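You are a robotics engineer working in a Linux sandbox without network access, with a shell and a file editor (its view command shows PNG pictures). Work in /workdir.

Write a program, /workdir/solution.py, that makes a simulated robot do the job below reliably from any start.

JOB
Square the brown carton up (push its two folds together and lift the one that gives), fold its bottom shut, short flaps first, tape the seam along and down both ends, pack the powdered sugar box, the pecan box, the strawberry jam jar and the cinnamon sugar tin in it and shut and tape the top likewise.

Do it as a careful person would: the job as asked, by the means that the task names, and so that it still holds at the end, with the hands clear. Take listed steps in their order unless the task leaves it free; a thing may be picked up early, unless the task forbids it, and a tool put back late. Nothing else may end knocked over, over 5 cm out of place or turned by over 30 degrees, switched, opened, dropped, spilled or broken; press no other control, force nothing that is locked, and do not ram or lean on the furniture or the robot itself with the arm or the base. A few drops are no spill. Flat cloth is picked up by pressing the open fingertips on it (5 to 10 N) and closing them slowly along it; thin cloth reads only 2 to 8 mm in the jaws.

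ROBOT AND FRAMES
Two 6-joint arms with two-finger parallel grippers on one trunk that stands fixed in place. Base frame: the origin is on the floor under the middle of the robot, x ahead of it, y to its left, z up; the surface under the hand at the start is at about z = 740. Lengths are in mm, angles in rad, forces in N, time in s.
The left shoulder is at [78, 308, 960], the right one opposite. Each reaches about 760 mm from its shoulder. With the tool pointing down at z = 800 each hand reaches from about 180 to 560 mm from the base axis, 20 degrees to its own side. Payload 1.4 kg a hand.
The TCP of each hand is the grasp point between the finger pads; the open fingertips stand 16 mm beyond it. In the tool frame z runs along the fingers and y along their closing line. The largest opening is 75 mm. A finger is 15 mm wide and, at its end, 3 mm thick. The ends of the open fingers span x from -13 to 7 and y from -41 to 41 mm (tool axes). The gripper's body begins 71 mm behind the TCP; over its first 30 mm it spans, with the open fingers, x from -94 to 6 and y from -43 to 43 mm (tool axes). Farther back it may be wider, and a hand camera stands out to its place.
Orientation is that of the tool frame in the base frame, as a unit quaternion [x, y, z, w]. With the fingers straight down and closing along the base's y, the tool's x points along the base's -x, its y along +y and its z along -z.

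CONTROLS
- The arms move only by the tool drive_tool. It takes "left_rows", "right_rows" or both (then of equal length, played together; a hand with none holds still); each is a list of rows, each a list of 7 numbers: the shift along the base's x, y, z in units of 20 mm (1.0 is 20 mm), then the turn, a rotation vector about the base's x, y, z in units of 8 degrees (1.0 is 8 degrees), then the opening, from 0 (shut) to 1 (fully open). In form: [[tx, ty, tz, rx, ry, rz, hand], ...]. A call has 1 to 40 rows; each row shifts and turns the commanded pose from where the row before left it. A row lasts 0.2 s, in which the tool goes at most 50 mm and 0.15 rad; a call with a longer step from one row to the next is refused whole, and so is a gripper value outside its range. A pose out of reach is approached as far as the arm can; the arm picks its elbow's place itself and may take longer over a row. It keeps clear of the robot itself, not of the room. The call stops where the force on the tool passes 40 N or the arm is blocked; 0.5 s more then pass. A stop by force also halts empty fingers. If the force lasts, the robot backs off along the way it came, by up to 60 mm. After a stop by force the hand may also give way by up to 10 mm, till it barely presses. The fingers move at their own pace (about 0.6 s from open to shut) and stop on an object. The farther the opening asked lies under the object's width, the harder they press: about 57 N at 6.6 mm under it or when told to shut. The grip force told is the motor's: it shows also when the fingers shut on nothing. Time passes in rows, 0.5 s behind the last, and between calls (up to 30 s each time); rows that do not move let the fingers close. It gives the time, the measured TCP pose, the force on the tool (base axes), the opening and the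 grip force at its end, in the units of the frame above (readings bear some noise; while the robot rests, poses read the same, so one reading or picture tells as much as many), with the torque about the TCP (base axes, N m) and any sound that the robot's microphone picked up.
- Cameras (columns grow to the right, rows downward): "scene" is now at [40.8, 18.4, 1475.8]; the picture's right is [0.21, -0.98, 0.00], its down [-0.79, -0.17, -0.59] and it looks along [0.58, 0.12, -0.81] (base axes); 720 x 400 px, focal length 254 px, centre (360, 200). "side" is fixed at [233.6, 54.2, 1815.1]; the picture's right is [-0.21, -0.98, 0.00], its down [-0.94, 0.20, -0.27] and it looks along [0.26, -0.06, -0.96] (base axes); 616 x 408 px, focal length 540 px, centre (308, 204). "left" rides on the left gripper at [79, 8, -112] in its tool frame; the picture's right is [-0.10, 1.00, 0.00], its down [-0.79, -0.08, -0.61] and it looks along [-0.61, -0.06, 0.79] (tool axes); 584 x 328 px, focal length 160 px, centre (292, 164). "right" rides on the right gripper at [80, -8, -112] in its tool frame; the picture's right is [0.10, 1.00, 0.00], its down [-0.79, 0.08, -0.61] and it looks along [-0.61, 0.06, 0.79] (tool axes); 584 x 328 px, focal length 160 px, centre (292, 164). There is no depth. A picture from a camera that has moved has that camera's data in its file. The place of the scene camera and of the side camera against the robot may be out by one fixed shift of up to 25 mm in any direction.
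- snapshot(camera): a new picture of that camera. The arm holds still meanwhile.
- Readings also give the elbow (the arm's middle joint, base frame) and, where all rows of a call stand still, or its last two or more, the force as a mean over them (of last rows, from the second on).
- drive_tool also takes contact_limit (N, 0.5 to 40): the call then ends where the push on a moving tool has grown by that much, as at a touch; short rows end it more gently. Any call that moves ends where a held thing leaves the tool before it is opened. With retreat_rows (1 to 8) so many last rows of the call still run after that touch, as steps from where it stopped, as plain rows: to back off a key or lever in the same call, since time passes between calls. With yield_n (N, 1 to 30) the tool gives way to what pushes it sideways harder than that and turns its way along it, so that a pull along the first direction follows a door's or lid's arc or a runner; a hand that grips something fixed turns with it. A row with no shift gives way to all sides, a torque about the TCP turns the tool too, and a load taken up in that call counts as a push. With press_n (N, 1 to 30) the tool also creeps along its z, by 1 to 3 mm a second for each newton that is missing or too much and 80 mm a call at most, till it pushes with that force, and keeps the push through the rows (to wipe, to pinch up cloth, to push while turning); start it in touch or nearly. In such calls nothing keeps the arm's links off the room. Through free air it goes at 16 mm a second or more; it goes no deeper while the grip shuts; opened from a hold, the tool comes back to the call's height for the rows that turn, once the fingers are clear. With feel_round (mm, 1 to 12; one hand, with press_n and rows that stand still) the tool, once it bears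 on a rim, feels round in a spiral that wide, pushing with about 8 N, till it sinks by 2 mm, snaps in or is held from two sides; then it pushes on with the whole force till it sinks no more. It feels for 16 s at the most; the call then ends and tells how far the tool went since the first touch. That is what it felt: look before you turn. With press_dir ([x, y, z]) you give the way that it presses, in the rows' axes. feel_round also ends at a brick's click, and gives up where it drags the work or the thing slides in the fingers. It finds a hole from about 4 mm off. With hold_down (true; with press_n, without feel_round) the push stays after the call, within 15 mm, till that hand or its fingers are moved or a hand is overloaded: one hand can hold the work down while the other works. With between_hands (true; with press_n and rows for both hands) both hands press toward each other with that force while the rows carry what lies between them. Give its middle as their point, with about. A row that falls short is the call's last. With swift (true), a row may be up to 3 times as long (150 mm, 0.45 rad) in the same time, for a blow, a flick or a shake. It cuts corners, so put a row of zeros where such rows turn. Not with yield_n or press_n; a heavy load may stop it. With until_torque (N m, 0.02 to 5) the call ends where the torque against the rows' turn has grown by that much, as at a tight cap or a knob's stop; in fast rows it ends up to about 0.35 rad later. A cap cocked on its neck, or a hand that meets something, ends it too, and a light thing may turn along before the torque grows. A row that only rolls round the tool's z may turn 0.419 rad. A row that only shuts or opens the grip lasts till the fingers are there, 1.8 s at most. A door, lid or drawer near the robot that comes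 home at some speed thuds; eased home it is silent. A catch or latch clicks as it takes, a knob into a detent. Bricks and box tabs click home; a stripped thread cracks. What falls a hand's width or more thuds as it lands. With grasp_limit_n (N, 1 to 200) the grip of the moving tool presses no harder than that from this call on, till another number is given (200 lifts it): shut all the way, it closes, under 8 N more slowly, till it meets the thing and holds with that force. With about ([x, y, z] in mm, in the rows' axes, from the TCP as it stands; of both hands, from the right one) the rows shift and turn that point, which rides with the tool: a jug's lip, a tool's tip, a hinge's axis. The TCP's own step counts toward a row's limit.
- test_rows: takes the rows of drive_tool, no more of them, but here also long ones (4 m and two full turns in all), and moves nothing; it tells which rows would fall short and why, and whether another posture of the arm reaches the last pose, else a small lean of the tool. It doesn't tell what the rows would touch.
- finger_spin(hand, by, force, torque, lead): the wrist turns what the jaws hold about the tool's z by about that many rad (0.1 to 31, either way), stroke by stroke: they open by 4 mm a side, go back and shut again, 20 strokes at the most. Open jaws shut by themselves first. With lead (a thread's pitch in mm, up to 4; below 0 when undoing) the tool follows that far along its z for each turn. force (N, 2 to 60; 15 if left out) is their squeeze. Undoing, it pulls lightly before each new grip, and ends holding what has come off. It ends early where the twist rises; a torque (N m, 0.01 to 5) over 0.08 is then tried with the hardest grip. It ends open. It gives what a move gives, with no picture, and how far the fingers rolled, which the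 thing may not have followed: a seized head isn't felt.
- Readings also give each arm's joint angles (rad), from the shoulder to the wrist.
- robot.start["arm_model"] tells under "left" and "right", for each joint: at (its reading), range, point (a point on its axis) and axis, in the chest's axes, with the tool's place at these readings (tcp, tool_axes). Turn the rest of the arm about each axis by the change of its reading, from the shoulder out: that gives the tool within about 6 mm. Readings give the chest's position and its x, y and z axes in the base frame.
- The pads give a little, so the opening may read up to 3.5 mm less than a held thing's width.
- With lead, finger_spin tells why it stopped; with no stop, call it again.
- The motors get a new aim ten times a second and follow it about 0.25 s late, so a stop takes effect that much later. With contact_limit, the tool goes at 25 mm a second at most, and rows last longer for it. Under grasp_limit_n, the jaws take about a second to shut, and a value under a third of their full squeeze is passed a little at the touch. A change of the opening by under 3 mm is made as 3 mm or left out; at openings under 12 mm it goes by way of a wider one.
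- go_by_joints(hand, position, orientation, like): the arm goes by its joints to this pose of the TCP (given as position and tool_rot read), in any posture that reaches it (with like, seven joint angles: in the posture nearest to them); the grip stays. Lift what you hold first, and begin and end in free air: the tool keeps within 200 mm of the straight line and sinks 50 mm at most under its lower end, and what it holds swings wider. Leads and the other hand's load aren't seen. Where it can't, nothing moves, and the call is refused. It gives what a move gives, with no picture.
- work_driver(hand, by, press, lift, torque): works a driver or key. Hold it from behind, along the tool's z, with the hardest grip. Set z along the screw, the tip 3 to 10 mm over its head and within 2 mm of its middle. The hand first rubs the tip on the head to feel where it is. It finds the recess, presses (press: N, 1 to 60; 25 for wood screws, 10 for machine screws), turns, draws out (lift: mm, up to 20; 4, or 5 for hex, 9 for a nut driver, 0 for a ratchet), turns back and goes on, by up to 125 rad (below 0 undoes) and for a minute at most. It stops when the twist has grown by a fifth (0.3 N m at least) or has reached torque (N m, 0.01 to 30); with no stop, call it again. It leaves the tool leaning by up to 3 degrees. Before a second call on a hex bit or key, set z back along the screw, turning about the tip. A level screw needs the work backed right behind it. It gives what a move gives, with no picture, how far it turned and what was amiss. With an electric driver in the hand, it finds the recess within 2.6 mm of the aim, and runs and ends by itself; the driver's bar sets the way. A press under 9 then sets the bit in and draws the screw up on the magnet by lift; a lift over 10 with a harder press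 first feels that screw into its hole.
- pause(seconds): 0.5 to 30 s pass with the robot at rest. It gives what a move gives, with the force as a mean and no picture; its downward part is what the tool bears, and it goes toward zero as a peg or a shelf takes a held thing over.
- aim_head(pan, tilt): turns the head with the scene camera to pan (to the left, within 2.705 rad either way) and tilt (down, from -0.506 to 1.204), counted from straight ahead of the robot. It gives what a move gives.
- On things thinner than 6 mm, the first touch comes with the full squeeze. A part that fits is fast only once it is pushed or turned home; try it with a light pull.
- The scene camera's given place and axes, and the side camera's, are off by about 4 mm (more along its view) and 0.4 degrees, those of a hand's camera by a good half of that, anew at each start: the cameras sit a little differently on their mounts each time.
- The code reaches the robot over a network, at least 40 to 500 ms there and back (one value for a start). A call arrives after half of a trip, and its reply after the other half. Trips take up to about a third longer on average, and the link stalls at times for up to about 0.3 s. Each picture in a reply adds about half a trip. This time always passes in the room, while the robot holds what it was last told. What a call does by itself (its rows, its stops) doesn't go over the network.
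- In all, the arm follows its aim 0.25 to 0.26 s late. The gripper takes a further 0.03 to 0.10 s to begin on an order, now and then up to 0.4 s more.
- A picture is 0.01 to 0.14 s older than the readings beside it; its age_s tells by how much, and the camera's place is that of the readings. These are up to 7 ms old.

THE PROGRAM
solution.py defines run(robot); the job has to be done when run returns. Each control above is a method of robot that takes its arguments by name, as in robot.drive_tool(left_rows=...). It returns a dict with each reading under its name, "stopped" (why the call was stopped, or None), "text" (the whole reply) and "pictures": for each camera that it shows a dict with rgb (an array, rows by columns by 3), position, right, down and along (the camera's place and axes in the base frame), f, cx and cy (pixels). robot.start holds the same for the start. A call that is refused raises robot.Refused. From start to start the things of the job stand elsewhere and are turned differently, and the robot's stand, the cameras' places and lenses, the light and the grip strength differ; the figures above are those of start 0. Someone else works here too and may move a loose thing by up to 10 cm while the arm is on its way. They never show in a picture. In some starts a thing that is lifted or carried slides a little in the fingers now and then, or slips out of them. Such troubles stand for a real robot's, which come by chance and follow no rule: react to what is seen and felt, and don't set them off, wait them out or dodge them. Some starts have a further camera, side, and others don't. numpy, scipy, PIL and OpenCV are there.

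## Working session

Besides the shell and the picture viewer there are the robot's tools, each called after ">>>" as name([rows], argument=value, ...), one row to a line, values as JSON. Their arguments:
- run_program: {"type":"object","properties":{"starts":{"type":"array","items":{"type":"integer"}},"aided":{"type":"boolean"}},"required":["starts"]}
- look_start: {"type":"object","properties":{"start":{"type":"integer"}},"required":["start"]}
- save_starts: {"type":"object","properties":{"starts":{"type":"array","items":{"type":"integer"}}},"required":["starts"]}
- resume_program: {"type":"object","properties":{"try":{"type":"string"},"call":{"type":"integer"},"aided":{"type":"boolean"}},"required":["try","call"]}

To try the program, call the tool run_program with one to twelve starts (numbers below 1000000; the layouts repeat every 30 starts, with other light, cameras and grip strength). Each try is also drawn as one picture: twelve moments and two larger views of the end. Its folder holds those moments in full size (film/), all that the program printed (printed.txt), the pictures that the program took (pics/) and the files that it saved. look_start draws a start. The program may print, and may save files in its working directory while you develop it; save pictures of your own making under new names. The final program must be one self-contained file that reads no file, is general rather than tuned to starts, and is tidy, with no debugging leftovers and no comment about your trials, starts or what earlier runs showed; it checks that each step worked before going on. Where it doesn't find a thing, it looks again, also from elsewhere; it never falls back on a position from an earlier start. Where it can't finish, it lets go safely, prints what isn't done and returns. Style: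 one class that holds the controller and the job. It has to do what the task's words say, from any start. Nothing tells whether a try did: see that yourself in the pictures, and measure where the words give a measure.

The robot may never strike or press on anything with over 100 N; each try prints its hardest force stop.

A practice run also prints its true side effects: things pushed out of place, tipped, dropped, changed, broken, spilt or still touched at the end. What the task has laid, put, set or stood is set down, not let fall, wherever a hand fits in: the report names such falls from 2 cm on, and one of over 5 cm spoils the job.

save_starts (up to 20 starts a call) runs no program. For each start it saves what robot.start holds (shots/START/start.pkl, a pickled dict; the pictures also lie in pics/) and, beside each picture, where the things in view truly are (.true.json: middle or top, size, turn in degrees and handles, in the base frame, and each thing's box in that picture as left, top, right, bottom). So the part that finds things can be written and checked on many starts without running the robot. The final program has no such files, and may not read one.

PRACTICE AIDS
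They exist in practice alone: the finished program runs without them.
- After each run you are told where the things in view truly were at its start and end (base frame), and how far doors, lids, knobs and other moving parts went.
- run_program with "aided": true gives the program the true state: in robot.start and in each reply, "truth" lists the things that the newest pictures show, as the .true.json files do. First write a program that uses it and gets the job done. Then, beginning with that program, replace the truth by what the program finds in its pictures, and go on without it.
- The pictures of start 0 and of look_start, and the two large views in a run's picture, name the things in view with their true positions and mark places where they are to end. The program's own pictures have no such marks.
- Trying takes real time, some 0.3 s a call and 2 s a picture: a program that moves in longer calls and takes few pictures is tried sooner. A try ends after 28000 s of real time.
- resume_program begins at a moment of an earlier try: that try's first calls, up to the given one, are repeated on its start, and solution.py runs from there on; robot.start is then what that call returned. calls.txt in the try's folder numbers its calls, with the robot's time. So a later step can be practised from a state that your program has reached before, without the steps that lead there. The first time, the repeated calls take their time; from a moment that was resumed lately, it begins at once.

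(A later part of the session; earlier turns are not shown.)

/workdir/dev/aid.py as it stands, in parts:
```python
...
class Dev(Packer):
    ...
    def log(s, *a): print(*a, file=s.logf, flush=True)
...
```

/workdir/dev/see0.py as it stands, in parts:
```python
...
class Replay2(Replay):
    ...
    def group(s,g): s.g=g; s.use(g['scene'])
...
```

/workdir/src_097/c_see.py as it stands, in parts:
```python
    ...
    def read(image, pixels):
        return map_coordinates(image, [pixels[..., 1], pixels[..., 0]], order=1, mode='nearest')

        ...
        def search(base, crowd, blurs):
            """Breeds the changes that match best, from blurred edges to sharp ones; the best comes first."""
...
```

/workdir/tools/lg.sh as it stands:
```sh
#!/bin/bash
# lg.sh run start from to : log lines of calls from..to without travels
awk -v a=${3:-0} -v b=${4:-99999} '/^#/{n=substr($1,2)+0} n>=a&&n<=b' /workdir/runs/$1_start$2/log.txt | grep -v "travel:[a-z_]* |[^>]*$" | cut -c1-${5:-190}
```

```bash
cd /workdir; cat > dev/sq1.py <<'E'
import re,glob,sys
for d in sorted(glob.glob('runs/09[2-9]_start*')+glob.glob('runs/1*_start*')):
    try: L=open(d+'/log.txt').read().split('\n')
    except: continue
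    i=0
    while i<len(L):
        if 'skim:2' in L[i]:
            j=i; rows=[]
            while j<len(L) and (('skim' in L[j]) or ('carry' in L[j]) or 'step' in L[j]): rows.append(L[j]); j+=1
            out=[]
            for r in rows[:5]:
                m=re.search(r' l\(([-\d]+),([-\d]+),([-\d]+)\)',r); n=re.search(r' r\(([-\d]+),([-\d]+),([-\d]+)\)',r)
                out.append('%s|%s'%(m and m.group(1)+','+m.group(3), n and n.group(1)+','+n.group(3)))
            c=re.search(r'\| c ([-\d]+),([-\d]+),\S+ yaw (\S+) th (\S+)',rows[0]); e=re.search(r' th (\S+)',rows[-1])
            print(d[5:].replace('start',''),rows[0].split()[0],c.group(1),c.group(2),c.group(3),'th',c.group(4),'->',e.group(1),'STOP' if '>>' in rows[-1] else '', ' '.join(out))
            i=j
        else: i+=1
E
python3 dev/sq1.py
```

```text
092_30 #62 421 -309 -101 th 2 -> 96  -120,0|262,9 -105,-1|241,8 -102,2|236,9 -101,5|230,31 -105,1|186,111
092_33 #57 512 -210 -103 th 2 -> 96  -122,1|261,12 -103,0|239,11 -98,1|235,14 -103,3|222,32 -108,1|181,111
092_46 #79 442 -222 -101 th 2 -> 98  -119,-5|261,11 -103,-5|240,10 -100,-3|235,12 -100,-1|227,32 -105,-4|184,112
092_51 #66 438 -273 -100 th 2 -> 95  -122,-1|263,14 -104,-2|242,14 -101,0|234,15 -100,2|226,34 -105,0|183,114
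092_56 #73 398 -324 -101 th 2 -> 97  -122,0|263,9 -108,1|244,9 -104,3|239,10 -102,6|234,30 -106,1|190,109
093_32 #37 402 -340 -99 th 2 -> 95  -120,-1|262,9 -107,-1|242,8 -103,2|236,10 -101,5|230,30 -106,1|187,110
093_38 #98 442 -362 -88 th 2 -> 101  -120,-1|265,11 -103,-2|240,10 -100,1|234,12 -99,4|229,33 -102,-1|182,115
093_38 #145 444 -324 -90 th 61 -> 62  -122,3|None -104,3|None
093_39 #91 409 -407 -105 th 2 -> 94  -118,-2|263,15 -108,-4|244,14 -103,0|239,16 -107,5|226,37 -110,-1|183,118
093_44 #73 415 -230 -107 th 2 -> 100  -120,0|261,11 -108,0|243,11 -104,2|239,13 -101,3|235,29 -106,1|198,107
093_47 #75 480 -315 -99 th 2 -> 99  -119,-4|262,9 -103,-3|243,8 -99,-2|235,10 -97,2|230,28 -102,-2|185,112
094_41 #50 445 -280 -90 th 2 -> 2  -121,-1|264,8 -105,0|237,1 -80,5|181,19 -51,30|97,46 -84,1|141,21
094_41 #106 407 -264 -102 th 2 -> 2  -122,0|266,1 -104,1|238,-1 -84,3|196,28 -27,27|113,89 -78,1|165,38
094_41 #151 400 -287 -96 th 2 -> 99  -122,-4|263,1 -105,-4|241,-10 -102,-1|231,10 -98,2|222,33 -103,-3|166,108
094_54 #66 408 -342 -90 th 2 -> 2  -122,0|265,18 -105,2|242,18 -78,15|185,24 -46,44|98,63 -78,9|140,31
094_54 #130 411 -239 -105 th 2 -> 2  -119,8|264,15 -103,8|244,15 -75,11|193,20 -21,48|107,80 -65,9|155,36
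094_54 #195 400 -251 -106 th 2 -> 2  -119,6|265,13 -101,7|244,13 -75,11|193,23 -18,51|108,87 -62,9|156,39
094_54 #221 391 -266 -106 th 2 -> 2  -120,7|262,17 -102,8|245,18 -77,11|197,29 -24,43|111,91 -69,8|160,43
094_54 #291 383 -276 -106 th 2 -> 2  -119,7|259,15 -101,8|244,15 -71,11|194,24 -37,34|112,85 -73,9|157,40
094_54 #336 400 -274 -101 th 2 -> 2  -117,7|265,15 -101,7|246,15 -77,12|193,24 -22,57|106,78 -73,8|154,34
094_54 #359 403 -277 -102 th 2 -> 2 STOP -117,7|261,13 -102,8|245,12 -87,11|218,15
094_54 #461 381 -393 -108 th 2 -> 2 STOP -122,-7|265,16 -106,-6|260,14 -102,-3|253,18
094_62 #57 396 -327 -87 th 2 -> 100  -122,3|262,17 -105,3|238,16 -102,5|232,18 -100,8|228,32 -104,4|189,113
094_69 #153 398 -397 -112 th 2 -> 93  -121,-4|262,10 -104,-4|246,8 -99,0|241,11 -104,1|227,29 -111,-3|188,105
094_77 #92 479 -347 -94 th 2 -> 97  -119,-2|259,11 -103,-2|242,10 -100,2|233,11 -101,4|225,31 -105,1|178,114
095_34 #85 402 -377 -87 th 2 -> 101  -120,-1|264,6 -105,-1|242,6 -102,3|237,6 -100,5|233,27 -104,0|189,109
095_37 #64 478 -262 -96 th 2 -> 97  -120,2|260,5 -104,3|240,4 -101,4|236,8 -100,6|229,27 -104,4|182,110
095_43 #48 386 -178 -104 th 2 -> 98  -122,0|264,8 -110,0|240,7 -107,2|235,10 -105,4|230,32 -108,2|189,108
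095_54 #142 385 -418 -96 th 2 -> 102  -122,-2|261,14 -106,-2|243,14 -103,1|237,15 -99,4|232,35 -105,-1|190,117
095_69 #95 393 -424 -115 th 2 -> 6 STOP -122,-4|264,9 -106,-5|243,8 -102,-3|237,9 -114,0|230,32
095_69 #123 395 -416 -118 th 2 -> 2 STOP -122,-7|259,9 -122,-6|None -106,-2|243,9 -101,-2|238,10 -65,15|181,54
095_77 #89 465 -316 -93 th 2 -> 100  -120,5|263,10 -104,6|243,9 -101,9|236,10 -100,11|230,30 -104,7|186,113
096_39 #146 388 -403 -96 th 2 -> 98  -118,0|264,14 -104,-1|242,13 -100,3|237,13 -100,6|232,33 -103,0|187,115
096_40 #54 429 -214 -108 th 2 -> 98  -121,1|263,9 -106,2|242,9 -103,3|238,10 -101,3|233,32 -104,2|189,111
096_42 #83 394 -416 -106 th 2 -> 98  -121,0|262,7 -105,0|240,6 -101,3|234,9 -101,5|228,31 -106,2|181,109
096_48 #79 419 -383 -92 th 2 -> 101  -119,0|262,7 -106,0|242,7 -102,4|237,7 -101,7|233,26 -104,2|189,110
096_64 #114 399 -381 -96 th 2 -> 99  -121,-2|264,5 -104,-2|243,4 -102,1|234,6 -100,4|230,26 -104,-1|185,110
096_84 #80 379 -429 -98 th 2 -> 99  -120,3|263,8 -107,2|243,7 -104,6|239,9 -102,9|234,29 -107,2|189,110
097_31 #84 485 -187 -107 th 2 -> 98  -120,-6|263,8 -106,-7|240,8 -100,-5|235,10 -99,-4|226,34 -105,-5|185,111
097_35 #77 416 -242 -103 th 2 -> 99  -121,6|262,6 -107,6|243,6 -104,9|238,8 -102,10|234,28 -106,7|192,108
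097_36 #81 449 -214 -84 th 2 -> 99  -121,2|262,7 -107,3|243,7 -104,5|238,7 -102,7|234,25 -105,4|190,109
097_49 #64 473 -220 -107 th 2 -> 94  -122,-3|261,7 -102,-3|240,7 -99,-3|235,9 -101,-1|224,34 -105,-3|180,112
097_50 #90 406 -425 -97 th 2 -> 2 STOP -119,0|261,11 -104,7|247,10 -80,16|193,15
097_50 #128 395 -418 -96 th 2 -> 6 STOP -125,-1|270,12 -111,-2|246,11 -108,1|240,12 -109,2|241,37
097_50 #154 391 -420 -98 th 2 -> 2 STOP -120,2|259,9 -99,9|239,9 -77,16|185,13
097_50 #190 393 -436 -97 th 2 -> 2 STOP -121,-2|268,10 -106,1|255,9 -101,6|249,10 -103,5|251,31
097_50 #216 393 -443 -98 th 2 -> 2  -120,-1|263,10 -98,6|242,10 -75,12|194,13 -40,37|99,46 -72,10|125,24
097_50 #255 382 -407 -99 th 2 -> 2  -118,-1|262,7 -106,4|247,7 -102,7|242,8 -15,65|140,58 -65,10|193,17
097_50 #302 379 -430 -104 th 2 -> 2  -119,0|260,6 -104,5|246,4 -100,9|241,6 -17,57|137,54 -60,11|192,15
097_50 #408 369 -415 -111 th 2 -> 2 STOP -120,-1|263,12 -99,5|238,11 -83,10|225,14
097_52 #62 405 -310 -96 th 2 -> 100  -120,-1|264,9 -107,-1|246,8 -104,1|240,10 -101,5|236,28 -106,1|194,112
097_60 #47 392 -309 -98 th 2 -> 98  -122,3|264,7 -106,2|244,6 -103,6|239,8 -101,8|235,27 -105,4|193,107
097_68 #75 394 -358 -100 th 2 -> 2  -120,0|263,11 -105,4|245,10 -103,5|241,12 -101,8|238,32 -106,5|223,105
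097_68 #101 396 -359 -100 th 2 -> 2  -121,-1|262,11 -105,4|247,10 -102,6|243,13 -23,47|149,72 -76,10|203,23
097_68 #136 388 -357 -100 th 2 -> 99  -121,0|263,9 -108,1|247,8 -105,4|243,11 -102,8|238,32 -107,1|193,112
097_74 #79 383 -200 -99 th 2 -> 98  -122,1|263,8 -105,2|241,7 -102,3|237,10 -100,5|231,32 -104,2|191,109
097_75 #63 419 -246 -88 th 2 -> 100  -120,1|263,6 -106,0|242,5 -104,2|236,7 -102,6|231,27 -106,2|186,110
```

View /workdir/view/a.png

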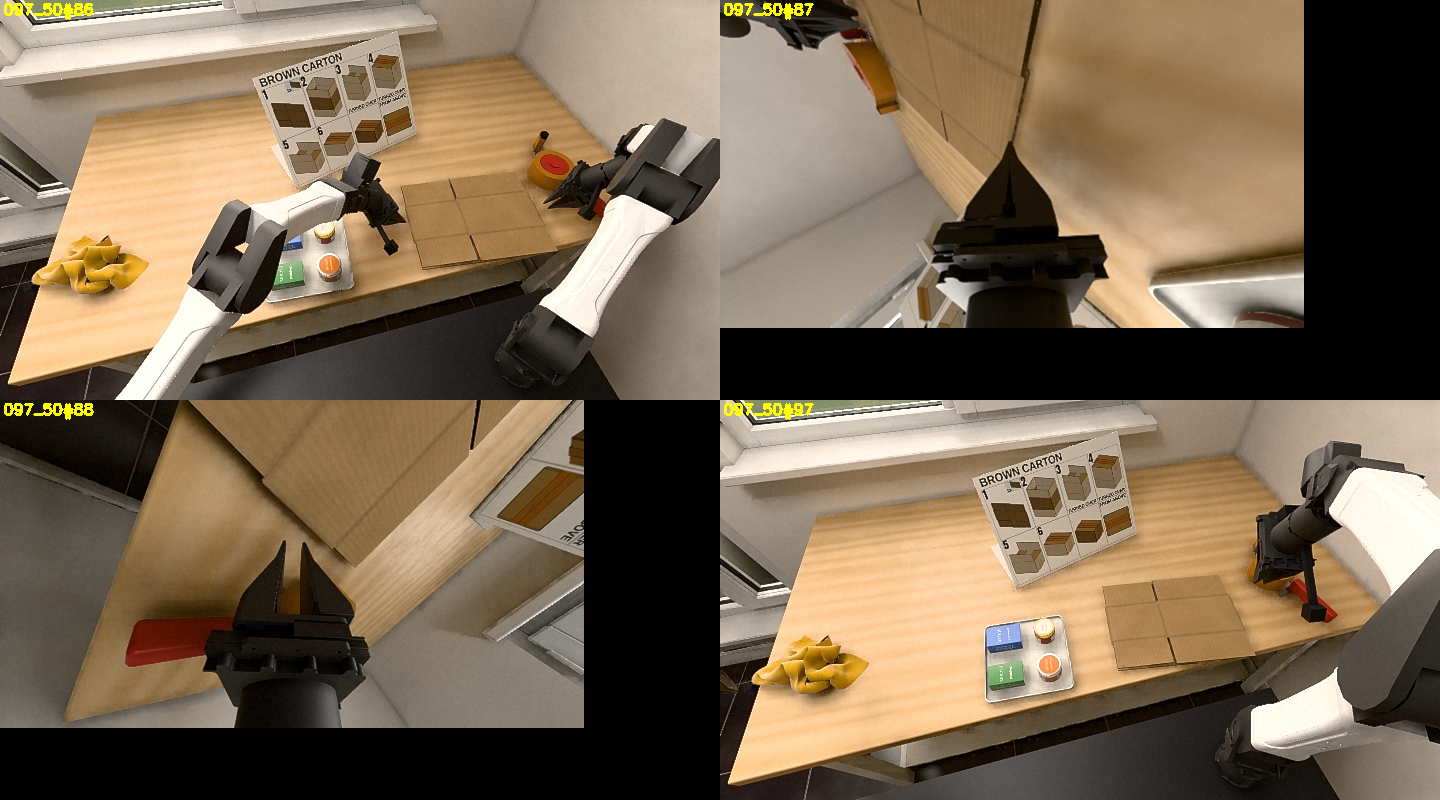

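```bash
cd /workdir; tools/lg.sh 097 68 586 660 200 | cut -d'|' -f1 | head -70
```

```text
#589 pick:5 r(-221,34,77) e(-1,-3,-4) F(1,0,0) w70 pecan(-224,27,16) h0,32 
  #593 look_at pecan r82/33 d(2,2,6) (14,0,0)
#594 pick:5 r(-217,41,46) e(0,1,3) F(0,-1,1) w70 pecan(-224,27,16) h0,32 
  #598 look_at pecan r80/38 d(-1,-1,-4) (15,0,-1)
#599 pick:10 r(-218,44,24) e(0,3,3) F(0,0,0) w70 pecan(-224,27,16) h0,32 
#601 pick:12 r(-214,37,20) e(3,-4,-1) F(-1,0,1) w47 pecan(-224,26,16) h0,32 
#602 pick:17 r(-214,42,84) e(4,2,3) F(-1,-1,2) w47 pecan(-226,31,81) h64,33 
#604 stow:3 r(49,0,192) e(2,0,2) F(-1,-1,2) w47 pecan(40,-10,194) h174,40 
  #609 look s64 r58 r(52,-8,191)d(5,-1,2) err(7,11,0,-1) 
  #614 look s64 r45 r(46,-2,190)d(0,0,0) err(7,11,1,-1) 
#615 stow:6 r(49,36,88) e(2,0,3) F(-1,0,1) w47 pecan(34,28,88) h65,45 
#616 stow:7 r(49,38,58) e(2,2,3) F(-1,-1,1) w47 pecan(33,29,58) h36,45 
#617 stow:8 r(44,31,39) e(-3,-5,-4) F(-1,-1,1) w47 pecan(29,22,39) h17,43 
#618 stow:13 r(43,24,35) e(-4,-9,-8) F(-1,-1,2) w59 pecan(30,23,23) h7,33 
#619 stow:14 r(46,-1,216) e(-1,-1,1) F(0,0,1) w59 pecan(30,23,23) h7,33 
== pack the things 5 (call 619)
   chosen strawberry jam jar (586,95,744) left (370,-18,740) of 2
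#623 pick:5 l(-206,281,96) e(4,-4,-1) F(1,1,-2) w70 jar(-218,272,26) h4,44 
  #626 look_at straw l43/68 d(3,4,1) (6,8,0)
#627 pick:5 l(-214,286,62) e(2,0,3) F(0,1,-2) w70 jar(-218,272,26) h4,44 
  #631 look_at straw l50/54 d(6,-1,4) (6,6,0)
#632 pick:10 l(-212,285,39) e(3,0,2) F(1,1,-2) w70 jar(-218,272,26) h4,44 
#634 pick:12 l(-216,286,38) e(-1,1,1) F(0,0,-1) w48 jar(-217,270,26) h4,44 
#635 pick:17 l(-215,285,97) e(1,1,0) F(1,0,-1) w48 jar(-216,271,84) h62,44 
#636 travel:relay l(-178,173,168) e(39,132,85) F(20,-10,-20) w24 r(124,-205,253) e(-1,0,3) F(0,0,-1) w59 jar(-262,166,29) h-6,70 
!! TROUBLE the left hand has lost what it held
#638 let_go:withdraw l(-254,11,186) e(1,1,2) F(0,0,0) w0 jar(-262,166,29) h-6,70 
== find the carton again 1 (call 639)
  #640 look s64 err(7,12,0,0) n=0/0 f=2/0
== pack the things 6 (call 640)
  #641 find s straw False (-96,-99,0)
   chosen cinnamon sugar tin (561,3,744) left (370,52,740) of 1
#643 pick:5 l(-146,203,93) e(2,-5,0) F(-1,0,1) w75 tin(-158,192,24) h4,40 
  #646 look_at cinna l65/58 d(5,4,0) (8,7,0)
#647 pick:5 l(-158,207,51) e(-4,0,-4) F(0,-1,2) w75 tin(-158,192,24) h4,40 
  #651 look_at cinna l71/55 d(2,-3,6) (7,4,0)
#652 pick:10 l(-154,204,33) e(-1,0,0) F(0,0,1) w75 tin(-158,192,24) h4,40 
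#653 pick:12 l(-153,205,33) e(-1,1,0) F(0,0,1) w54 tin(-156,190,24) h4,40 
#654 pick:17 l(-151,205,97) e(1,1,4) F(-1,-1,1) w54 tin(-154,190,84) h64,41 
#656 relay:4 l(-280,52,44) e(0,0,1) F(0,0,1) w54 tin(-286,56,36) h16,40 
#657 relay:6 l(-281,52,27) e(0,-1,1) F(0,0,-1) w54 tin(-287,56,20) h0,40 
#658 relay:9 l(-282,52,25) e(-2,-1,-1) F(0,0,1) w75 tin(-287,56,20) h0,40 
#659 relay:10 l(-280,53,91) e(0,0,2) F(0,0,0) w75 tin(-287,56,20) h0,40 
== pack the things 7 (call 660)
  #661 find s straw False (-96,-99,0)
   chosen cinnamon sugar tin (376,53,740) right None of 1
```

```bash
cd /workdir; cat src/h_pack.py src/z_main.py
```

```text
    # ------------------------------------------------------------------ packing

    @staticmethod
    def on_thing(thing, rot, up=0.):
        """The open fingertips round the top of a thing, or so far over it."""
        beyond = rot[:, 2] * (14, 14, 0) * bool(thing.disc)
        return way(thing.foot + beyond + UP * (thing.size[2] - 11 + up), rot, TIP, min(OPEN, thing.size[0] + 22), ZERO)

    def choose_take(self, thing, blocks):
        """The right hand on a thing, tilted as it has to be inside the carton."""
        inward = atan2(*(self.arm['right'].base - thing.foot)[1::-1])
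        cameras = [inward + by for by in (80, -80, 100, -100, 50, -50)] if thing.disc else [thing.yaw + 90, thing.yaw - 90]
        options = ((None, [self.on_thing(thing, tool(camera, 14, camera), up) for up in (0, 60)]) for camera in cameras)
        return self.choose('right', options, blocks, bare=0, enough=10)

    def relay_places(self, thing, blocks):
        """The thing as it would stand at free places on the table or the tray, with the right hand's rate there."""
        tray, places = self.thing_block(self.tray), []
        others = [part for part in blocks[1:] if not np.allclose(part[0], tray[0])]
        grid = product(np.arange(self.edge + 40, 480, 14), range(-130, 101, 14))
        for x, y in sorted(grid, key=lambda place: math.dist(place, (375, -20))):
            inside = np.abs((vec(x, y, 0) - tray[0]) @ tray[1])[:2].max() < 100
            for yaw in (0,) if thing.disc else range(0, 180, 20):
                there = changed(thing, foot=vec(x, y, TABLE + 4 * inside), yaw=yaw)
                rim = there.foot + UP * 3 + thing.size * np.array([(a, b, 0) for a in (-.5, 0, .5) for b in (-.5, 0, .5)]) @ rot_z(yaw).T
                free = 90 - np.abs((rim - tray[0]) @ tray[1]).max() if inside else self.gaps(rim, [tray]).min() - 10
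                if min(free, self.gaps(rim, others).min() - 12, rim[:, 0].min() - self.edge - 15) > 0:
                    places.append((self.choose_take(there, blocks)[0], there))
            if sum(worth >= 10 for worth, _ in places) > 40:
                break
        return sorted(places, key=lambda place: -min(10, place[0]))[:60]

    def choose_relay(self, thing, blocks):
        """The left hand's grasp of a thing, as upright as can be, and where it sets it for the right one."""
        outward = atan2(*(thing.foot - self.arm['left'].base)[1::-1])
        cameras = [outward + by for by in (180, 150, -150, 120, -120)] if thing.disc else [thing.yaw + 90, thing.yaw - 90]
        places, best = self.relay_places(thing, blocks), (-1e9, None, None)
        for tilt, square in ((0, 1), (12, 1), (22, 1), (12, 0), (30, 1), (38, 1), (22, 0), (46, 1), (54, 1), (30, 0)):
            for camera in cameras:
                rot = tool(camera + 180 * (cos(camera - outward) < 0) if square else outward, tilt, camera)
                grasp = self.rate('left', [self.on_thing(thing, rot, up) for up in (0, 60)], blocks, 0, best[0])
                for (taken, there), half in product(places, range(0, 360, 40 if thing.disc else 180)):
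                    if min(grasp, taken) > best[0] and best[0] < 10:
                        there = changed(there, yaw=there.yaw + half)
                        ways = [self.on_thing(there, self.set_down(rot, there.yaw - thing.yaw), up) for up in (0, 60)]
                        worth = min(grasp, taken, self.rate('left', ways, blocks, 0, best[0]))
                        best = max(best, (worth, rot, there), key=lambda option: option[0])
        return best

    @staticmethod
    def set_down(rot, turn):
        """A grasp's axes, turned, and tipped so that the thing, which the jaws have aligned, stands level."""
        return rot_z(turn) @ turned(np.cross(rot[:, 1], unit(rot[:, 1] * (1, 1, 0))) * 58) @ rot

    def choose_thing(self, things):
        """The first thing that can well be taken, the hand and its axes for it, and where the left one sets it."""
        best = (-1e9,)
        for thing in things:
            blocks = self.room(but=thing)
            worth, _, ways = self.choose_take(thing, blocks)
            options = [(worth + 3, thing, 'right', ways[0].rot, None)]
            if worth < 5:
                worth, rot, there = self.choose_relay(thing, blocks)
                options.append((worth, thing, 'left', rot, there))
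            best = max(best, *options, key=lambda option: option[0])
            if best[0] >= 8:
                break
        return best[1:]

    def pick(self, thing, hand, rot):
        """Comes down over a thing, looking twice, grips it lightly and lifts it."""
        low = self.on_thing(thing, rot)
        self.travel(hand, moved(low, UP * 60))
        for up, slack in ((60, 35), (22, 14)):
            self.go(8, **{hand: moved(low, UP * up)})
            yaw = thing.yaw
            if self.look_at(thing, hand) > slack:
                raise Trouble(f'the {thing.name} has been moved')
            low = self.on_thing(thing, rot_z(thing.yaw - yaw) @ low.rot)
        self.go(6, **{hand: [moved(low, UP * 20), low]})
        self.settle(hand)
        self.go(rows=7, squeeze=20, **{hand: way(grip=0)})
        if abs(self.width(hand) + 1.5 - thing.size[0]) > 6:
            raise Trouble(f'the fingers have missed the {thing.name}')
        thing.held, thing.grasp = hand, low.rot
        self.load(hand, [self.thing_block(thing)], (1.2, thing.foot))
        self.go(10, **{hand: moved(low, UP * 60, grip=0)})

    def relay(self, thing):
        """Sets a thing down on the table or the tray."""
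        hand, low = thing.held, self.on_thing(thing.relay, self.set_down(thing.grasp, thing.relay.yaw - thing.yaw))
        self.travel(hand, moved(low, UP * 50, grip=0), 25)
        self.go(8, **{hand: moved(low, UP * 14, grip=0)})
        self.settle(hand)
        self.go(3, **{hand: [moved(low, -3 * UP, grip=0), way(force=-2 * UP)]})
        self.load(hand)
        thing.held, thing.foot, thing.yaw = None, thing.relay.foot, thing.relay.yaw
        self.go(rows=4, **{hand: way(grip=low.grip, force=ZERO)})
        self.go(12, **{hand: moved(low, UP * 60)})
        self.park(hand)

    def in_carton(self, thing, high, share, grip=0.):
        """The right fingertips over a thing's place in the carton, gone this share of the way to its row.

        Only the gripper's body enters the carton: its camera and its wrist stay above the flaps.
        """
        x, y, lean, tilt = (49, -25, -4, 14) if thing.disc else (47, 36, 15, 16)
        camera = 90 - 90 * thing.end
        rot = rot_x(lean * share + np.interp(high, (140, 235), (0, 12))) @ tool(camera, tilt, camera)
        return way(self.at(x * thing.end, y * share, high), rot_z(self.carton.yaw) @ rot, TIP, grip)

    def stow(self, thing):
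        """Stands what the right hand holds in its corner of the carton."""
        self.travel('right', self.in_carton(thing, 235, 0), 25)
        self.go(8, right=self.in_carton(thing, 190, 0))
        self.line_up(right=self.in_carton(thing, 190, 0))
        low, loose = 48 if thing.disc else 43, thing.size[0] + 11
        self.go(7, right=[self.in_carton(thing, *stop) for stop in ((180, 0), (115, 0), (85, 1))])
        self.go(4, right=self.in_carton(thing, low + 12, 1))
        self.go(4, right=[self.in_carton(thing, low, 1), way(force=-2.5 * UP)])
        if self.where('right')[2] > TABLE + low + 15:
            raise Trouble(f'the {thing.name} does not come down in the carton')
        self.load('right')
        thing.held, thing.done, thing.foot = None, True, self.where('right') * (1, 1, 0) + UP * (TABLE + 7)
        self.go(rows=4, right=self.in_carton(thing, low, .9, loose))
        self.go(7, right=[moved(self.in_carton(thing, *stop, loose), force=ZERO)
                          for stop in ((70, .85), (110, 0), (215, 0))])

    def pack(self):
        """Takes a thing one stage on: into the carton, or first within the right hand's reach."""
        thing = next((thing for thing in self.things if thing.held), None)
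        if not thing:
            self.centre_open()
            self.park(*HANDS)
            things = next(filter(None, map(self.find_things, self.glances())), None)
            self.face_work()
            if not things:
                raise Trouble('a thing to be packed does not show')
            thing, hand, rot, there = self.choose_thing(things)
            thing.relay = there or changed(thing)
            self.pick(thing, hand, rot)
        if thing.held == 'left':
            self.relay(thing)
        else:
            self.stow(thing)

    # ------------------------------------------------------------------ the job

    def choose_spot(self):
        """The work spot: in reach of both hands, with room for the carton to turn beside the tray."""
        for y in range(-225, -266, -10):
            foot = vec(435 + (y + 225) / 4, y, TABLE)
            if self.gaps(foot[None], [self.thing_block(self.tray)])[0] > 145:
                break
        self.spot = Record(foot=foot, yaw=atan2(y - 300, foot[0] - 60) - 6.5)

    def withdraw(self, hand):
        """Draws a hand back out of the work; it keeps what it carries, but lets go of anything else."""
        arm, rot = self.arm[hand], self.pose(hand)[1]
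        if arm.cargo and self.width(hand) < 12:
            self.load(hand)
            for thing in (*self.things, self.gun):
                if thing.held == hand:
                    thing.held, thing.foot = None, vec(*self.pose(hand)[0][:2], TABLE)
        if np.linalg.norm(self.aim(hand).point - self.aside(hand).point) > 30:
            if not arm.cargo and self.width(hand) > arm.grip + .8:
                self.go(rows=4, **{hand: way(self.where(hand), rot, arm.at, min(OPEN, self.width(hand) + 20), ZERO)})
            self.let_go(**{hand: UP * 70 if arm.cargo else UP * 10 - rot[:, 2] * 100})

    def back_off(self):
        """Takes both hands aside after trouble; what lies where is then in doubt."""
        self.lost += 1
        for move, *hand in ((self.withdraw, 'right'), (self.withdraw, 'left'), (self.park, 'left'),
                            (self.return_gun,), (self.park, 'right'), (self.park, *HANDS)):
            try:
                move(*hand)
            except Trouble as trouble:
                print('While backing off:', trouble)

    def goals(self):
        """The job in its order: what is to be done, whether it is, the step toward it, and how often to take it."""
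        def closing(end, name):
            return [(f'fold the short {name} flaps', lambda: self.sealed > end or not self.open_shorts(),
                     self.fold_next_short, 8),
                    (f'fold the long {name} flaps', lambda: self.sealed > end or self.carton.taped, self.shut_flaps, 5),
                    (f'tape the {name}', lambda: self.sealed > end, self.tape_further, 10)]

        return [('find the things', lambda: self.spot, self.survey, 1),
                ('find the carton again', lambda: not self.lost, self.find_again, 40),
                ('measure the hands', lambda: self.calibrated, self.calibrate, 4),
                ('find the tape gun', lambda: self.gun.held or self.gun.seen, self.seek_gun, 12),
                ('lay the tape gun ready', self.gun_ready, self.ready_gun, 8),
                ('square the carton up', lambda: self.carton.hinge or self.carton.shear > 76, self.square_up, 8),
                ('stand the carton up', lambda: self.sealed or self.carton.hinge, self.stand_up, 4),
                *closing(0, 'bottom'),
                ('turn the carton over', lambda: self.carton.hinge == HINGE_UPRIGHT, self.turn_over, 5),
                ('pack the things', lambda: all(thing.done for thing in self.things), self.pack, 24),
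                *closing(1, 'top'),
                ('put the tape gun back', lambda: self.gun.done, self.put_gun_back, 4)]

    def take_step(self, name, step):
        try:
            step()
        except (Trouble, self.robot.Refused) as trouble:
            print(f'Trouble with "{name}": {trouble}')
            if self.spot:
                self.back_off()

    def give_up(self, undone):
        """Sets down what the hands hold, and tells what is left to do."""
        for thing in self.things:
            if thing.held:
                self.take_step(f'set the {thing.name} down', lambda: self.relay(thing))
        if self.gun.home and (self.gun.held or self.gun.seen):
            self.take_step('put the tape gun back', lambda: (self.return_gun(), self.put_gun_back()))
        print('Not done:', '; '.join(undone))

    def work(self):
        """Takes the step toward the first goal that is not met, again and again."""
        goals = self.goals()
        attempts = [0] * len(goals)
        while (k := next((k for k, goal in enumerate(goals) if not goal[1]()), None)) is not None:
            name, _, step, most = goals[k]
            if attempts[k] == most:
                return self.give_up([name] + [goal[0] for goal in goals[k + 1:] if not self.calibrated or not goal[1]()])
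            self.attempt = attempts[k]
            attempts[k] += 1
            self.take_step(name, step)
        print('The carton is packed, and taped at both ends.')


def run(robot):
    Packer(robot).work()
```

```bash
cd /workdir; grep -n "jam\|fall\|drop" runs/097_start68/printed.txt | cut -c1-220 | tail -12; grep -n "#636\|#638" runs/097_start68/log.txt | cut -c1-600; python3 tools/pn.py 2 2 180,120,520,380 097_68#622s 097_68#641s 097_68#661s 097_68#711s
```

```text
372:#636 travel:relay l(-178,173,168) e(39,132,85) F(20,-10,-20) w24 r(124,-205,253) e(-1,0,3) F(0,0,-1) w59 jar(-262,166,29) h-6,70 | c 436,-227,58 yaw -63 th 92   >>stopped in row 6 (left hand): the held thing left the tool; the commanded pose is now the measured one
374:#638 let_go:withdraw l(-254,11,186) e(1,1,2) F(0,0,0) w0 jar(-262,166,29) h-6,70 | c 436,-227,58 yaw -63 th 92 
```

View /workdir/view/a.png

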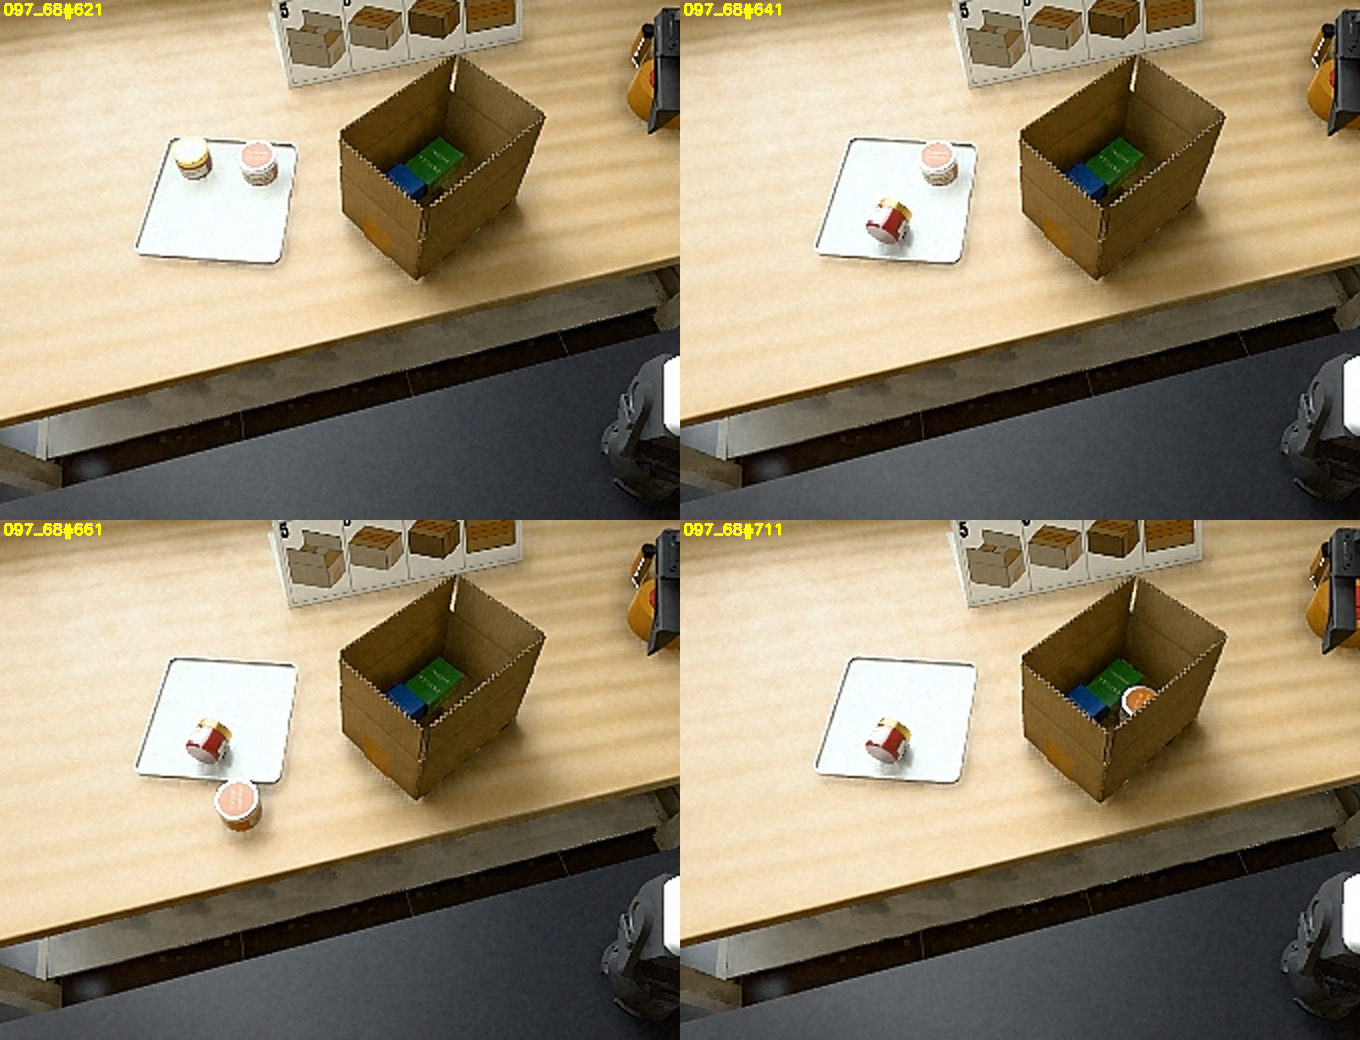

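```bash
cd /workdir; cat src/c_things.py
```

```text
    # ------------------------------------------------------------------ seeing the carton

    @staticmethod
    def carton_values(carton):
        return vec(*carton.foot[:2], carton.yaw, carton.shear, 0, 0, 0, *carton.flaps.values(), *carton.under.values())

    @staticmethod
    def carton_from(carton, values):
        return changed(carton, foot=vec(*values[:2], TABLE), yaw=values[2], shear=values[3] if values[3] > 8 else FLAT,
                       flaps=dict(zip(SIDES, values[7:11])))

    @staticmethod
    def carton_plates(carton, values):
        """The carton's faces for (x, y, yaw, shear, rise, two tilts, four flaps, the four at the other end)."""
        axes, shear = rot_z(values[2]), values[3]
        if carton.hinge:
            middle = vec(*values[:2], TABLE + carton.hinge - 51.5)
        else:
            middle, axes = vec(*values[:2], TABLE) + axes @ vec(70 * cos(shear), 0, CARD + 70 * sin(shear)), axes @ rot_x(90)
        upper, lower = dict(zip(SIDES, values[7:11])), dict(zip(SIDES, values[11:]))
        plates = tube_plates(middle, axes, shear, upper, lower, carton.shear == FLAT)
        return shifted(plates, middle, vec(0, 0, *values[4:7], 0))

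    @staticmethod
    def carton_spread(carton, shift, loose):
        """How far each of the carton's values may be off; a loose carton may hang askew in a hand."""
        flat = carton.shear == FLAT
        flaps = [.5 if flat or carton.taped else 4 if carton.hinge else 2] * 4
        under = [.5 if flat or carton.under['near'] > 45 else 2.5] * 4
        return vec(shift, shift, shift / 2.5, 0.3 if flat else 3, *vec(1, .4, .4) * (6 if loose else 1), *flaps, *under)

    def track(self, view, carton, shift, loose=False):
        """Fits the carton to one picture; tells the fit, with the carton that it gives."""
        fit = self.fit(view, lambda values: self.carton_plates(carton, values), self.carton_values(carton),
                       np.diag(self.carton_spread(carton, shift, loose) ** 2), BROWN)
        fit.carton = self.carton_from(carton, fit.values)
        return fit

    def swing_flaps(self, view, carton, names):
        """The carton with each of these flaps at the angle where it best matches the picture."""
        def worth(option):
            marks = self.contours(view, self.carton_plates(option, self.carton_values(option)))
            return (self.match(view, BROWN, 1, marks.pixels, marks.layer) - .25).sum()

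        for name in names:
            now = carton.flaps[name]
            options = [changed(carton, flaps={**carton.flaps, name: angle})
                       for angle in (now, *range(-6, 125 if name in HANDS else 95, 6))]
            carton = max(options, key=lambda option: worth(option) - min(1.5, abs(option.flaps[name] - now) / 10))
        return carton

    def find_carton(self, view, shapes, middle, reach):
        """The best fit of any of these shapes, turned any way, within reach of a place."""
        rough = []
        for shape in shapes:
            rest = self.carton_values(shape)[3:]
            stand_out = self.scan(view, lambda v: self.carton_plates(shape, vec(*v, *rest)), 'card', middle, reach, -90, 180)
            grid = product(*(at + vec(-80, 0, 80) for at in middle[:2]), (-135, -90, -45, 0))
            for (x, y, yaw), shift in [(place.values, 8) for place in stand_out] + [(place, 40) for place in grid]:
                rough.append(self.track(view, changed(shape, foot=vec(x, y, TABLE), yaw=yaw), shift))
        rough.sort(key=lambda fit: (.4 - fit.share) * fit.points)
        return max((self.track(view, fit.carton, 8) for fit in rough[:4]), key=lambda fit: fit.score)

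    def other_shapes(self):
        """How else the carton may lie or stand at this point of the job."""
        def shape(hinge, flaps, under):
            return changed(self.carton, hinge=hinge, shear=88, flaps=flaps, under=under, taped=flaps is SHUT)

        if any(thing.done for thing in self.things):
            return []
        if not self.sealed:
            return [shape(0, STRAIGHT, STRAIGHT), shape(HINGE_INVERTED, STRAIGHT, STRAIGHT)]
        return [shape(0, STRAIGHT, SHUT), shape(HINGE_UPRIGHT, STRAIGHT, SHUT), shape(HINGE_INVERTED, SHUT, STRAIGHT)]

    def look(self, *hands, flaps=(), shears=(), anyhow=False, loose=False):
        """Measures the carton, and these hands against it.

        It may have other angles at these flaps, have one of these shears, or lie anyhow.
        """
        cameras = ['scene', *(hand for hand in hands if hand != self.gun.held)]
        views, old = [self.picture(camera) for camera in cameras], self.carton
        fit = max((self.track(views[0], changed(old, shear=shear), shift, loose)
                   for shear, shift in product((old.shear, *shears), (8, 30))), key=lambda fit: fit.score)
        if flaps:
            fit = self.track(views[0], self.swing_flaps(views[0], fit.carton, flaps), 8, loose)
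        if fit.share < (.6 if anyhow else .52):
            other = self.find_carton(views[0], [fit.carton, *self.other_shapes() * anyhow], old.foot, 140)
            fit = other if other.share > .5 and other.score > fit.score + 3 else fit
        if fit.share < .42 and fit.points > 40:
            raise Trouble('the carton does not show as it should')
        carton = fit.carton
        values, _ = self.measure(views, lambda values: self.carton_plates(carton, values),
                                 self.carton_values(carton), self.carton_spread(carton, 4, loose), BROWN)
        self.carton, self.views = self.carton_from(carton, values), dict(zip(cameras, views))
        if self.gun.held in hands:
            self.sight_roller(views[0])

    def look_at_flaps(self, **how):
        """Looks at the standing carton with no hand on it: long flaps that stay down are held by tape."""
        self.look(flaps=('near', 'far'), **how)
        flaps = self.carton.flaps
        taped = flaps['near'] + flaps['far'] > 140
        self.carton = changed(self.carton, taped=taped, flaps=dict(SHUT) if taped else flaps)

    def carried(self, w, old):
        """A waypoint that was meant for the carton as it was thought to stand before."""
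        turn = rot_z(self.carton.yaw - old.yaw)
        return changed(w, point=self.carton.foot + turn @ (w.point - old.foot), rot=turn @ w.rot)

    def line_up(self, **ways):
        """Takes hands to waypoints close to the carton, and puts them right by what the cameras show."""
        for hand, w in ways.items():
            if np.linalg.norm(self.aim(hand).point - w.point) > 45:
                self.travel(hand, w)
        for _ in range(3):
            old = self.carton
            self.go(10, **ways)
            self.settle(*ways)
            self.look(*ways)
            if np.linalg.norm(self.carton.foot - old.foot) > 30 or abs(self.carton.yaw - old.yaw) > 12:
                raise Trouble('the carton is not where it was')
            ways = {hand: self.carried(w, old) for hand, w in ways.items()}
            miss = max(np.linalg.norm(self.aim(hand).point - w.point) for hand, w in ways.items())
            if miss < 9:
                break
        if miss > 3:
            self.go(10, **ways)

    def tape_shows(self, camera, xs=(), end=0):
        """Whether tape shows on the seam at these places along it, and at three down an end wall.

        Tape is redder than the card beside it; where it gleams, it is bluer as well.
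        """
        view, top = self.views[camera], self.carton.hinge + 6
        points = np.array([self.at(x, 0, top) for x in xs]
                          + [self.at(104 * end, 0, top - down) for down in (11, 26, 42) if end])
        on, beside = (np.median([[self.read(channel, self.project(view, points + self.along(0, y, 0)))
                                  for channel in cv2.split(view.light)] for y in ys], 0)
                      for ys in ((-15, -9, 9, 15), (-48, -40, 40, 48)))
        red, green, blue = on - beside
        return (red - green + .75 * np.maximum(0, blue - green) > .045) & self.shows(view, points)

    # ------------------------------------------------------------------ seeing the other things

    def thing_plates(self, thing, foot, yaw):
        """What shows of a thing in its tint."""
        if thing is self.gun:
            return placed(GUN_RED, foot, rot_z(yaw))
        if thing.disc:
            return disc_plates(foot + UP * thing.size[2], thing.disc, True)
        return box_plates(*self.thing_block(changed(thing, foot=foot, yaw=yaw)))

    def find(self, view, thing, middle, reach, others=()):
        """Looks for a thing near a place and apart from others, and notes where it is if it shows."""
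        def build(values):
            return self.thing_plates(thing, vec(*values[:2], middle[2] + sum(values[3:])), values[2])

        best, values = .16, None
        for place in self.scan(view, build, thing.tint, middle, reach, thing.yaw, thing.period):
            fit = self.fit(view, build, vec(*place.values, 0), np.diag(np.square((5, 5, 4, 2.5))), thing.edges)
            apart = all(math.dist(fit.values[:2], other.foot[:2]) > 42 for other in others)
            worth = place.score * fit.share * fit.points / max(20, len(self.contours(view, build(fit.values), False).rim))
            if apart and worth > best:
                best, values = worth, fit.values
        if values is not None:
            thing.foot = vec(*values[:2], middle[2])
            thing.yaw += wrap(values[2] - thing.yaw, thing.period) if thing.period else 0
        return values is not None

    def look_at(self, thing, hand):
        """Measures a thing and the hand against it; tells how far it is from where it was thought to be."""
        def build(values):
            foot = vec(*values[:2], thing.foot[2])
            plates = self.thing_plates(thing, foot, values[2])
            return np.vstack([plates, can_plates(foot, thing.size[0] / 2, thing.size[2] - .3)]) if thing.disc else plates

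        self.settle(hand)
        view, old = self.picture(hand), vec(*thing.foot[:2], thing.yaw)
        near, far = (self.fit(view, lambda v: shifted(build(v[:3]), view.pivot, v[3:]), vec(*old, *np.zeros(6)),
                              np.diag(vec(shift, shift, 5, *HAND_DOUBT * 1.3) ** 2), thing.edges) for shift in (6, 30))
        start = far.values[:3] if far.score > near.score + 4 else old
        values, fits = self.measure([view], build, start, (6, 6, 4), thing.edges, .4)
        if not fits[hand].good:
            raise Trouble(f'the {thing.name} is not where it was')
        thing.foot, thing.yaw = vec(*values[:2], thing.foot[2]), values[2] * bool(thing.period)
        return math.dist(values[:2], old[:2])

    def gun_in_hand(self, hold):
        """The gun's origin and axes, for a pose of the right tool in the gun's own frame."""
        point, rot = self.pose('right')
        return point - rot @ hold.rot.T @ hold.point, rot @ hold.rot.T

    def check_hold(self):
        """Measures how the gun lies in the fingers; tells by how many degrees it has turned in them."""
        def slid(move):
            return way(TAPING_HOLD.point + move[:3], turned(move[3:]) @ TAPING_HOLD.rot)

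        hold = self.gun.hold
        start = vec(*(hold.point - TAPING_HOLD.point), *turn_of(hold.rot @ TAPING_HOLD.rot.T)) * (1, 0, 0, 0, 1, 0)
        fit = self.fit(self.picture('right', cargo=False), lambda move: placed(GUN_RED, *self.gun_in_hand(slid(move))),
                       start, np.diag(np.square((6, 2, 3, 1.5, 4, 1.5))), 'red')
        if fit.share > .5:
            self.gun.hold = slid(fit.values)
        return np.linalg.norm(turn_of(self.gun.hold.rot @ TAPING_HOLD.rot.T))

    def sight_roller(self, view):
        """Puts the right hand's place right by where the scene camera shows the gun, across its line of sight."""
        origin, axes = self.gun_in_hand(self.gun.hold)
        middle, roller = origin + axes @ vec(30, 0, 29), origin + axes @ ROLLER
        fit = self.fit(view, lambda move: shifted(placed(GUN_RED, origin, axes), middle, move),
                       np.zeros(6), np.diag(np.square((5, 5, 5, 2, 2, 2))), 'red')
        if fit.share > .5:
            miss = middle + fit.values[:3] + turned(fit.values[3:]) @ (roller - middle) - roller
            sight = unit(roller - view.place)
            self.arm['right'].bias = self.arm['right'].bias + miss - sight * (miss @ sight)

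    def find_edge(self, view):
        """The table's near edge: the last place, going out, that is much darker than its top."""
        points = np.array([[(x, y, TABLE) for y in range(-500, 301, 20)] for x in range(120, 460, 4)])
        red = np.quantile(self.read(view.light[..., 0], self.project(view, points)), .65, axis=1)
        return points[np.flatnonzero(red < red[-12:].mean() - .3).max(initial=0), 0, 0] + 4

    def find_things(self, view, reach=150):
        """Finds the tray and the things still to be packed, and tells which of these show."""
        tray = self.tray
        self.find(view, tray, *((vec(480, 130, TABLE), 280) if tray.foot is None else (tray.foot, reach)))
        found = []
        for thing in self.things if tray.foot is not None else ():
            middle = tray.foot + UP * 4 if thing.foot is None else thing.foot
            if not thing.done and not thing.held and self.find(view, thing, middle, reach, found):
                found.append(thing)
        return found

    def find_gun(self, middle, reach):
        """Looks for the tape gun near a place, from the right hand and then from the head."""
        self.gun.seen = any(self.find(self.picture(camera), self.gun, middle, reach) for camera in ('right', 'scene'))
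        return self.gun.seen

    def seek_gun(self):
        """Looks for the tape gun round where it last was, with the right hand at one place after another."""
        for lookout in (self.aside('right'), LOOKOUT, moved(LOOKOUT, vec(-70, -80, 0))):
            self.travel('right', lookout)
            if self.find_gun(self.gun.foot, 200):
                return
        raise Trouble('the tape gun does not show')

    def face_work(self, turn=GLANCES[0]):
        if np.abs(vec(*self.reply['head pan, tilt']) - turn).max() > .03:
            self.call('aim_head', pan=turn[0], tilt=turn[1])

    def glances(self):
        """Pictures of the table with the head turned the usual way, then other ways."""
        for turn in GLANCES:
            self.face_work(turn)
            yield self.picture('scene')

    def find_again(self):
        """Looks for the carton, however it may lie now."""
        self.face_work(GLANCES[(self.lost - 1) % 3])
        if self.carton.hinge:
            self.look_at_flaps(anyhow=True)
        else:
            self.look(shears=(FLAT, 20, 35, 50, 65, 78, 88), anyhow=True)
        self.face_work()
        self.lost = 0

    def survey(self):
        """Finds the table's edge, the flat carton, the tray with the things, and the tape gun."""
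        flat = Record(foot=ZERO, yaw=-90, shear=FLAT, hinge=0, flaps=STRAIGHT, under=STRAIGHT, taped=False)
        for hand in HANDS:
            self.step(hand, UP * max(0, 970 - self.where(hand)[2]))
        self.go(40, by_joints=True, left=self.aside('left'), right=LOOKOUT)
        for view in self.glances():
            self.edge = self.edge or self.find_edge(view)
            fit = self.find_carton(view, [flat], vec(470, -230, TABLE), 240)
            self.carton = fit.carton if fit.share > .5 else self.carton
            self.find_things(view)
            self.find_gun(vec(490, -560, TABLE), 200)
            missing = [thing.name for thing in (self.tray, *self.things, self.gun) if thing.foot is None]
            if self.carton and not missing:
                self.face_work()
                return self.choose_spot()
        raise Trouble('nothing shows of the ' + ', '.join(missing or ['carton']))

    def calibrate(self):
        """Shows each hand the flat carton, to learn how far off the joints and the scene camera read."""
        for hand, roll in (('right', 180), ('right', 105), ('left', -90)):
            middle = self.at(70, 0, 130)
            out = unit((middle - self.arm[hand].base) * (1, 1, 0))
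            heading = atan2(out[1], out[0])
            options = ((None, [way(middle - out * back, tool(heading, tilt, heading + roll), grip=OPEN)])
                       for back, tilt in product(range(30, 400, 30), (0, 15, 30, 44)))
            self.park(HANDS[hand == 'left'])
            self.travel(hand, self.choose(hand, options, self.room(), 0, 12)[2][0])
            self.look(hand)
        self.park(*HANDS)
        self.look()
        self.find_things(self.views['scene'], 60)
        self.find_gun(self.gun.foot, 60)
        self.choose_rest()
        self.calibrated = True
```

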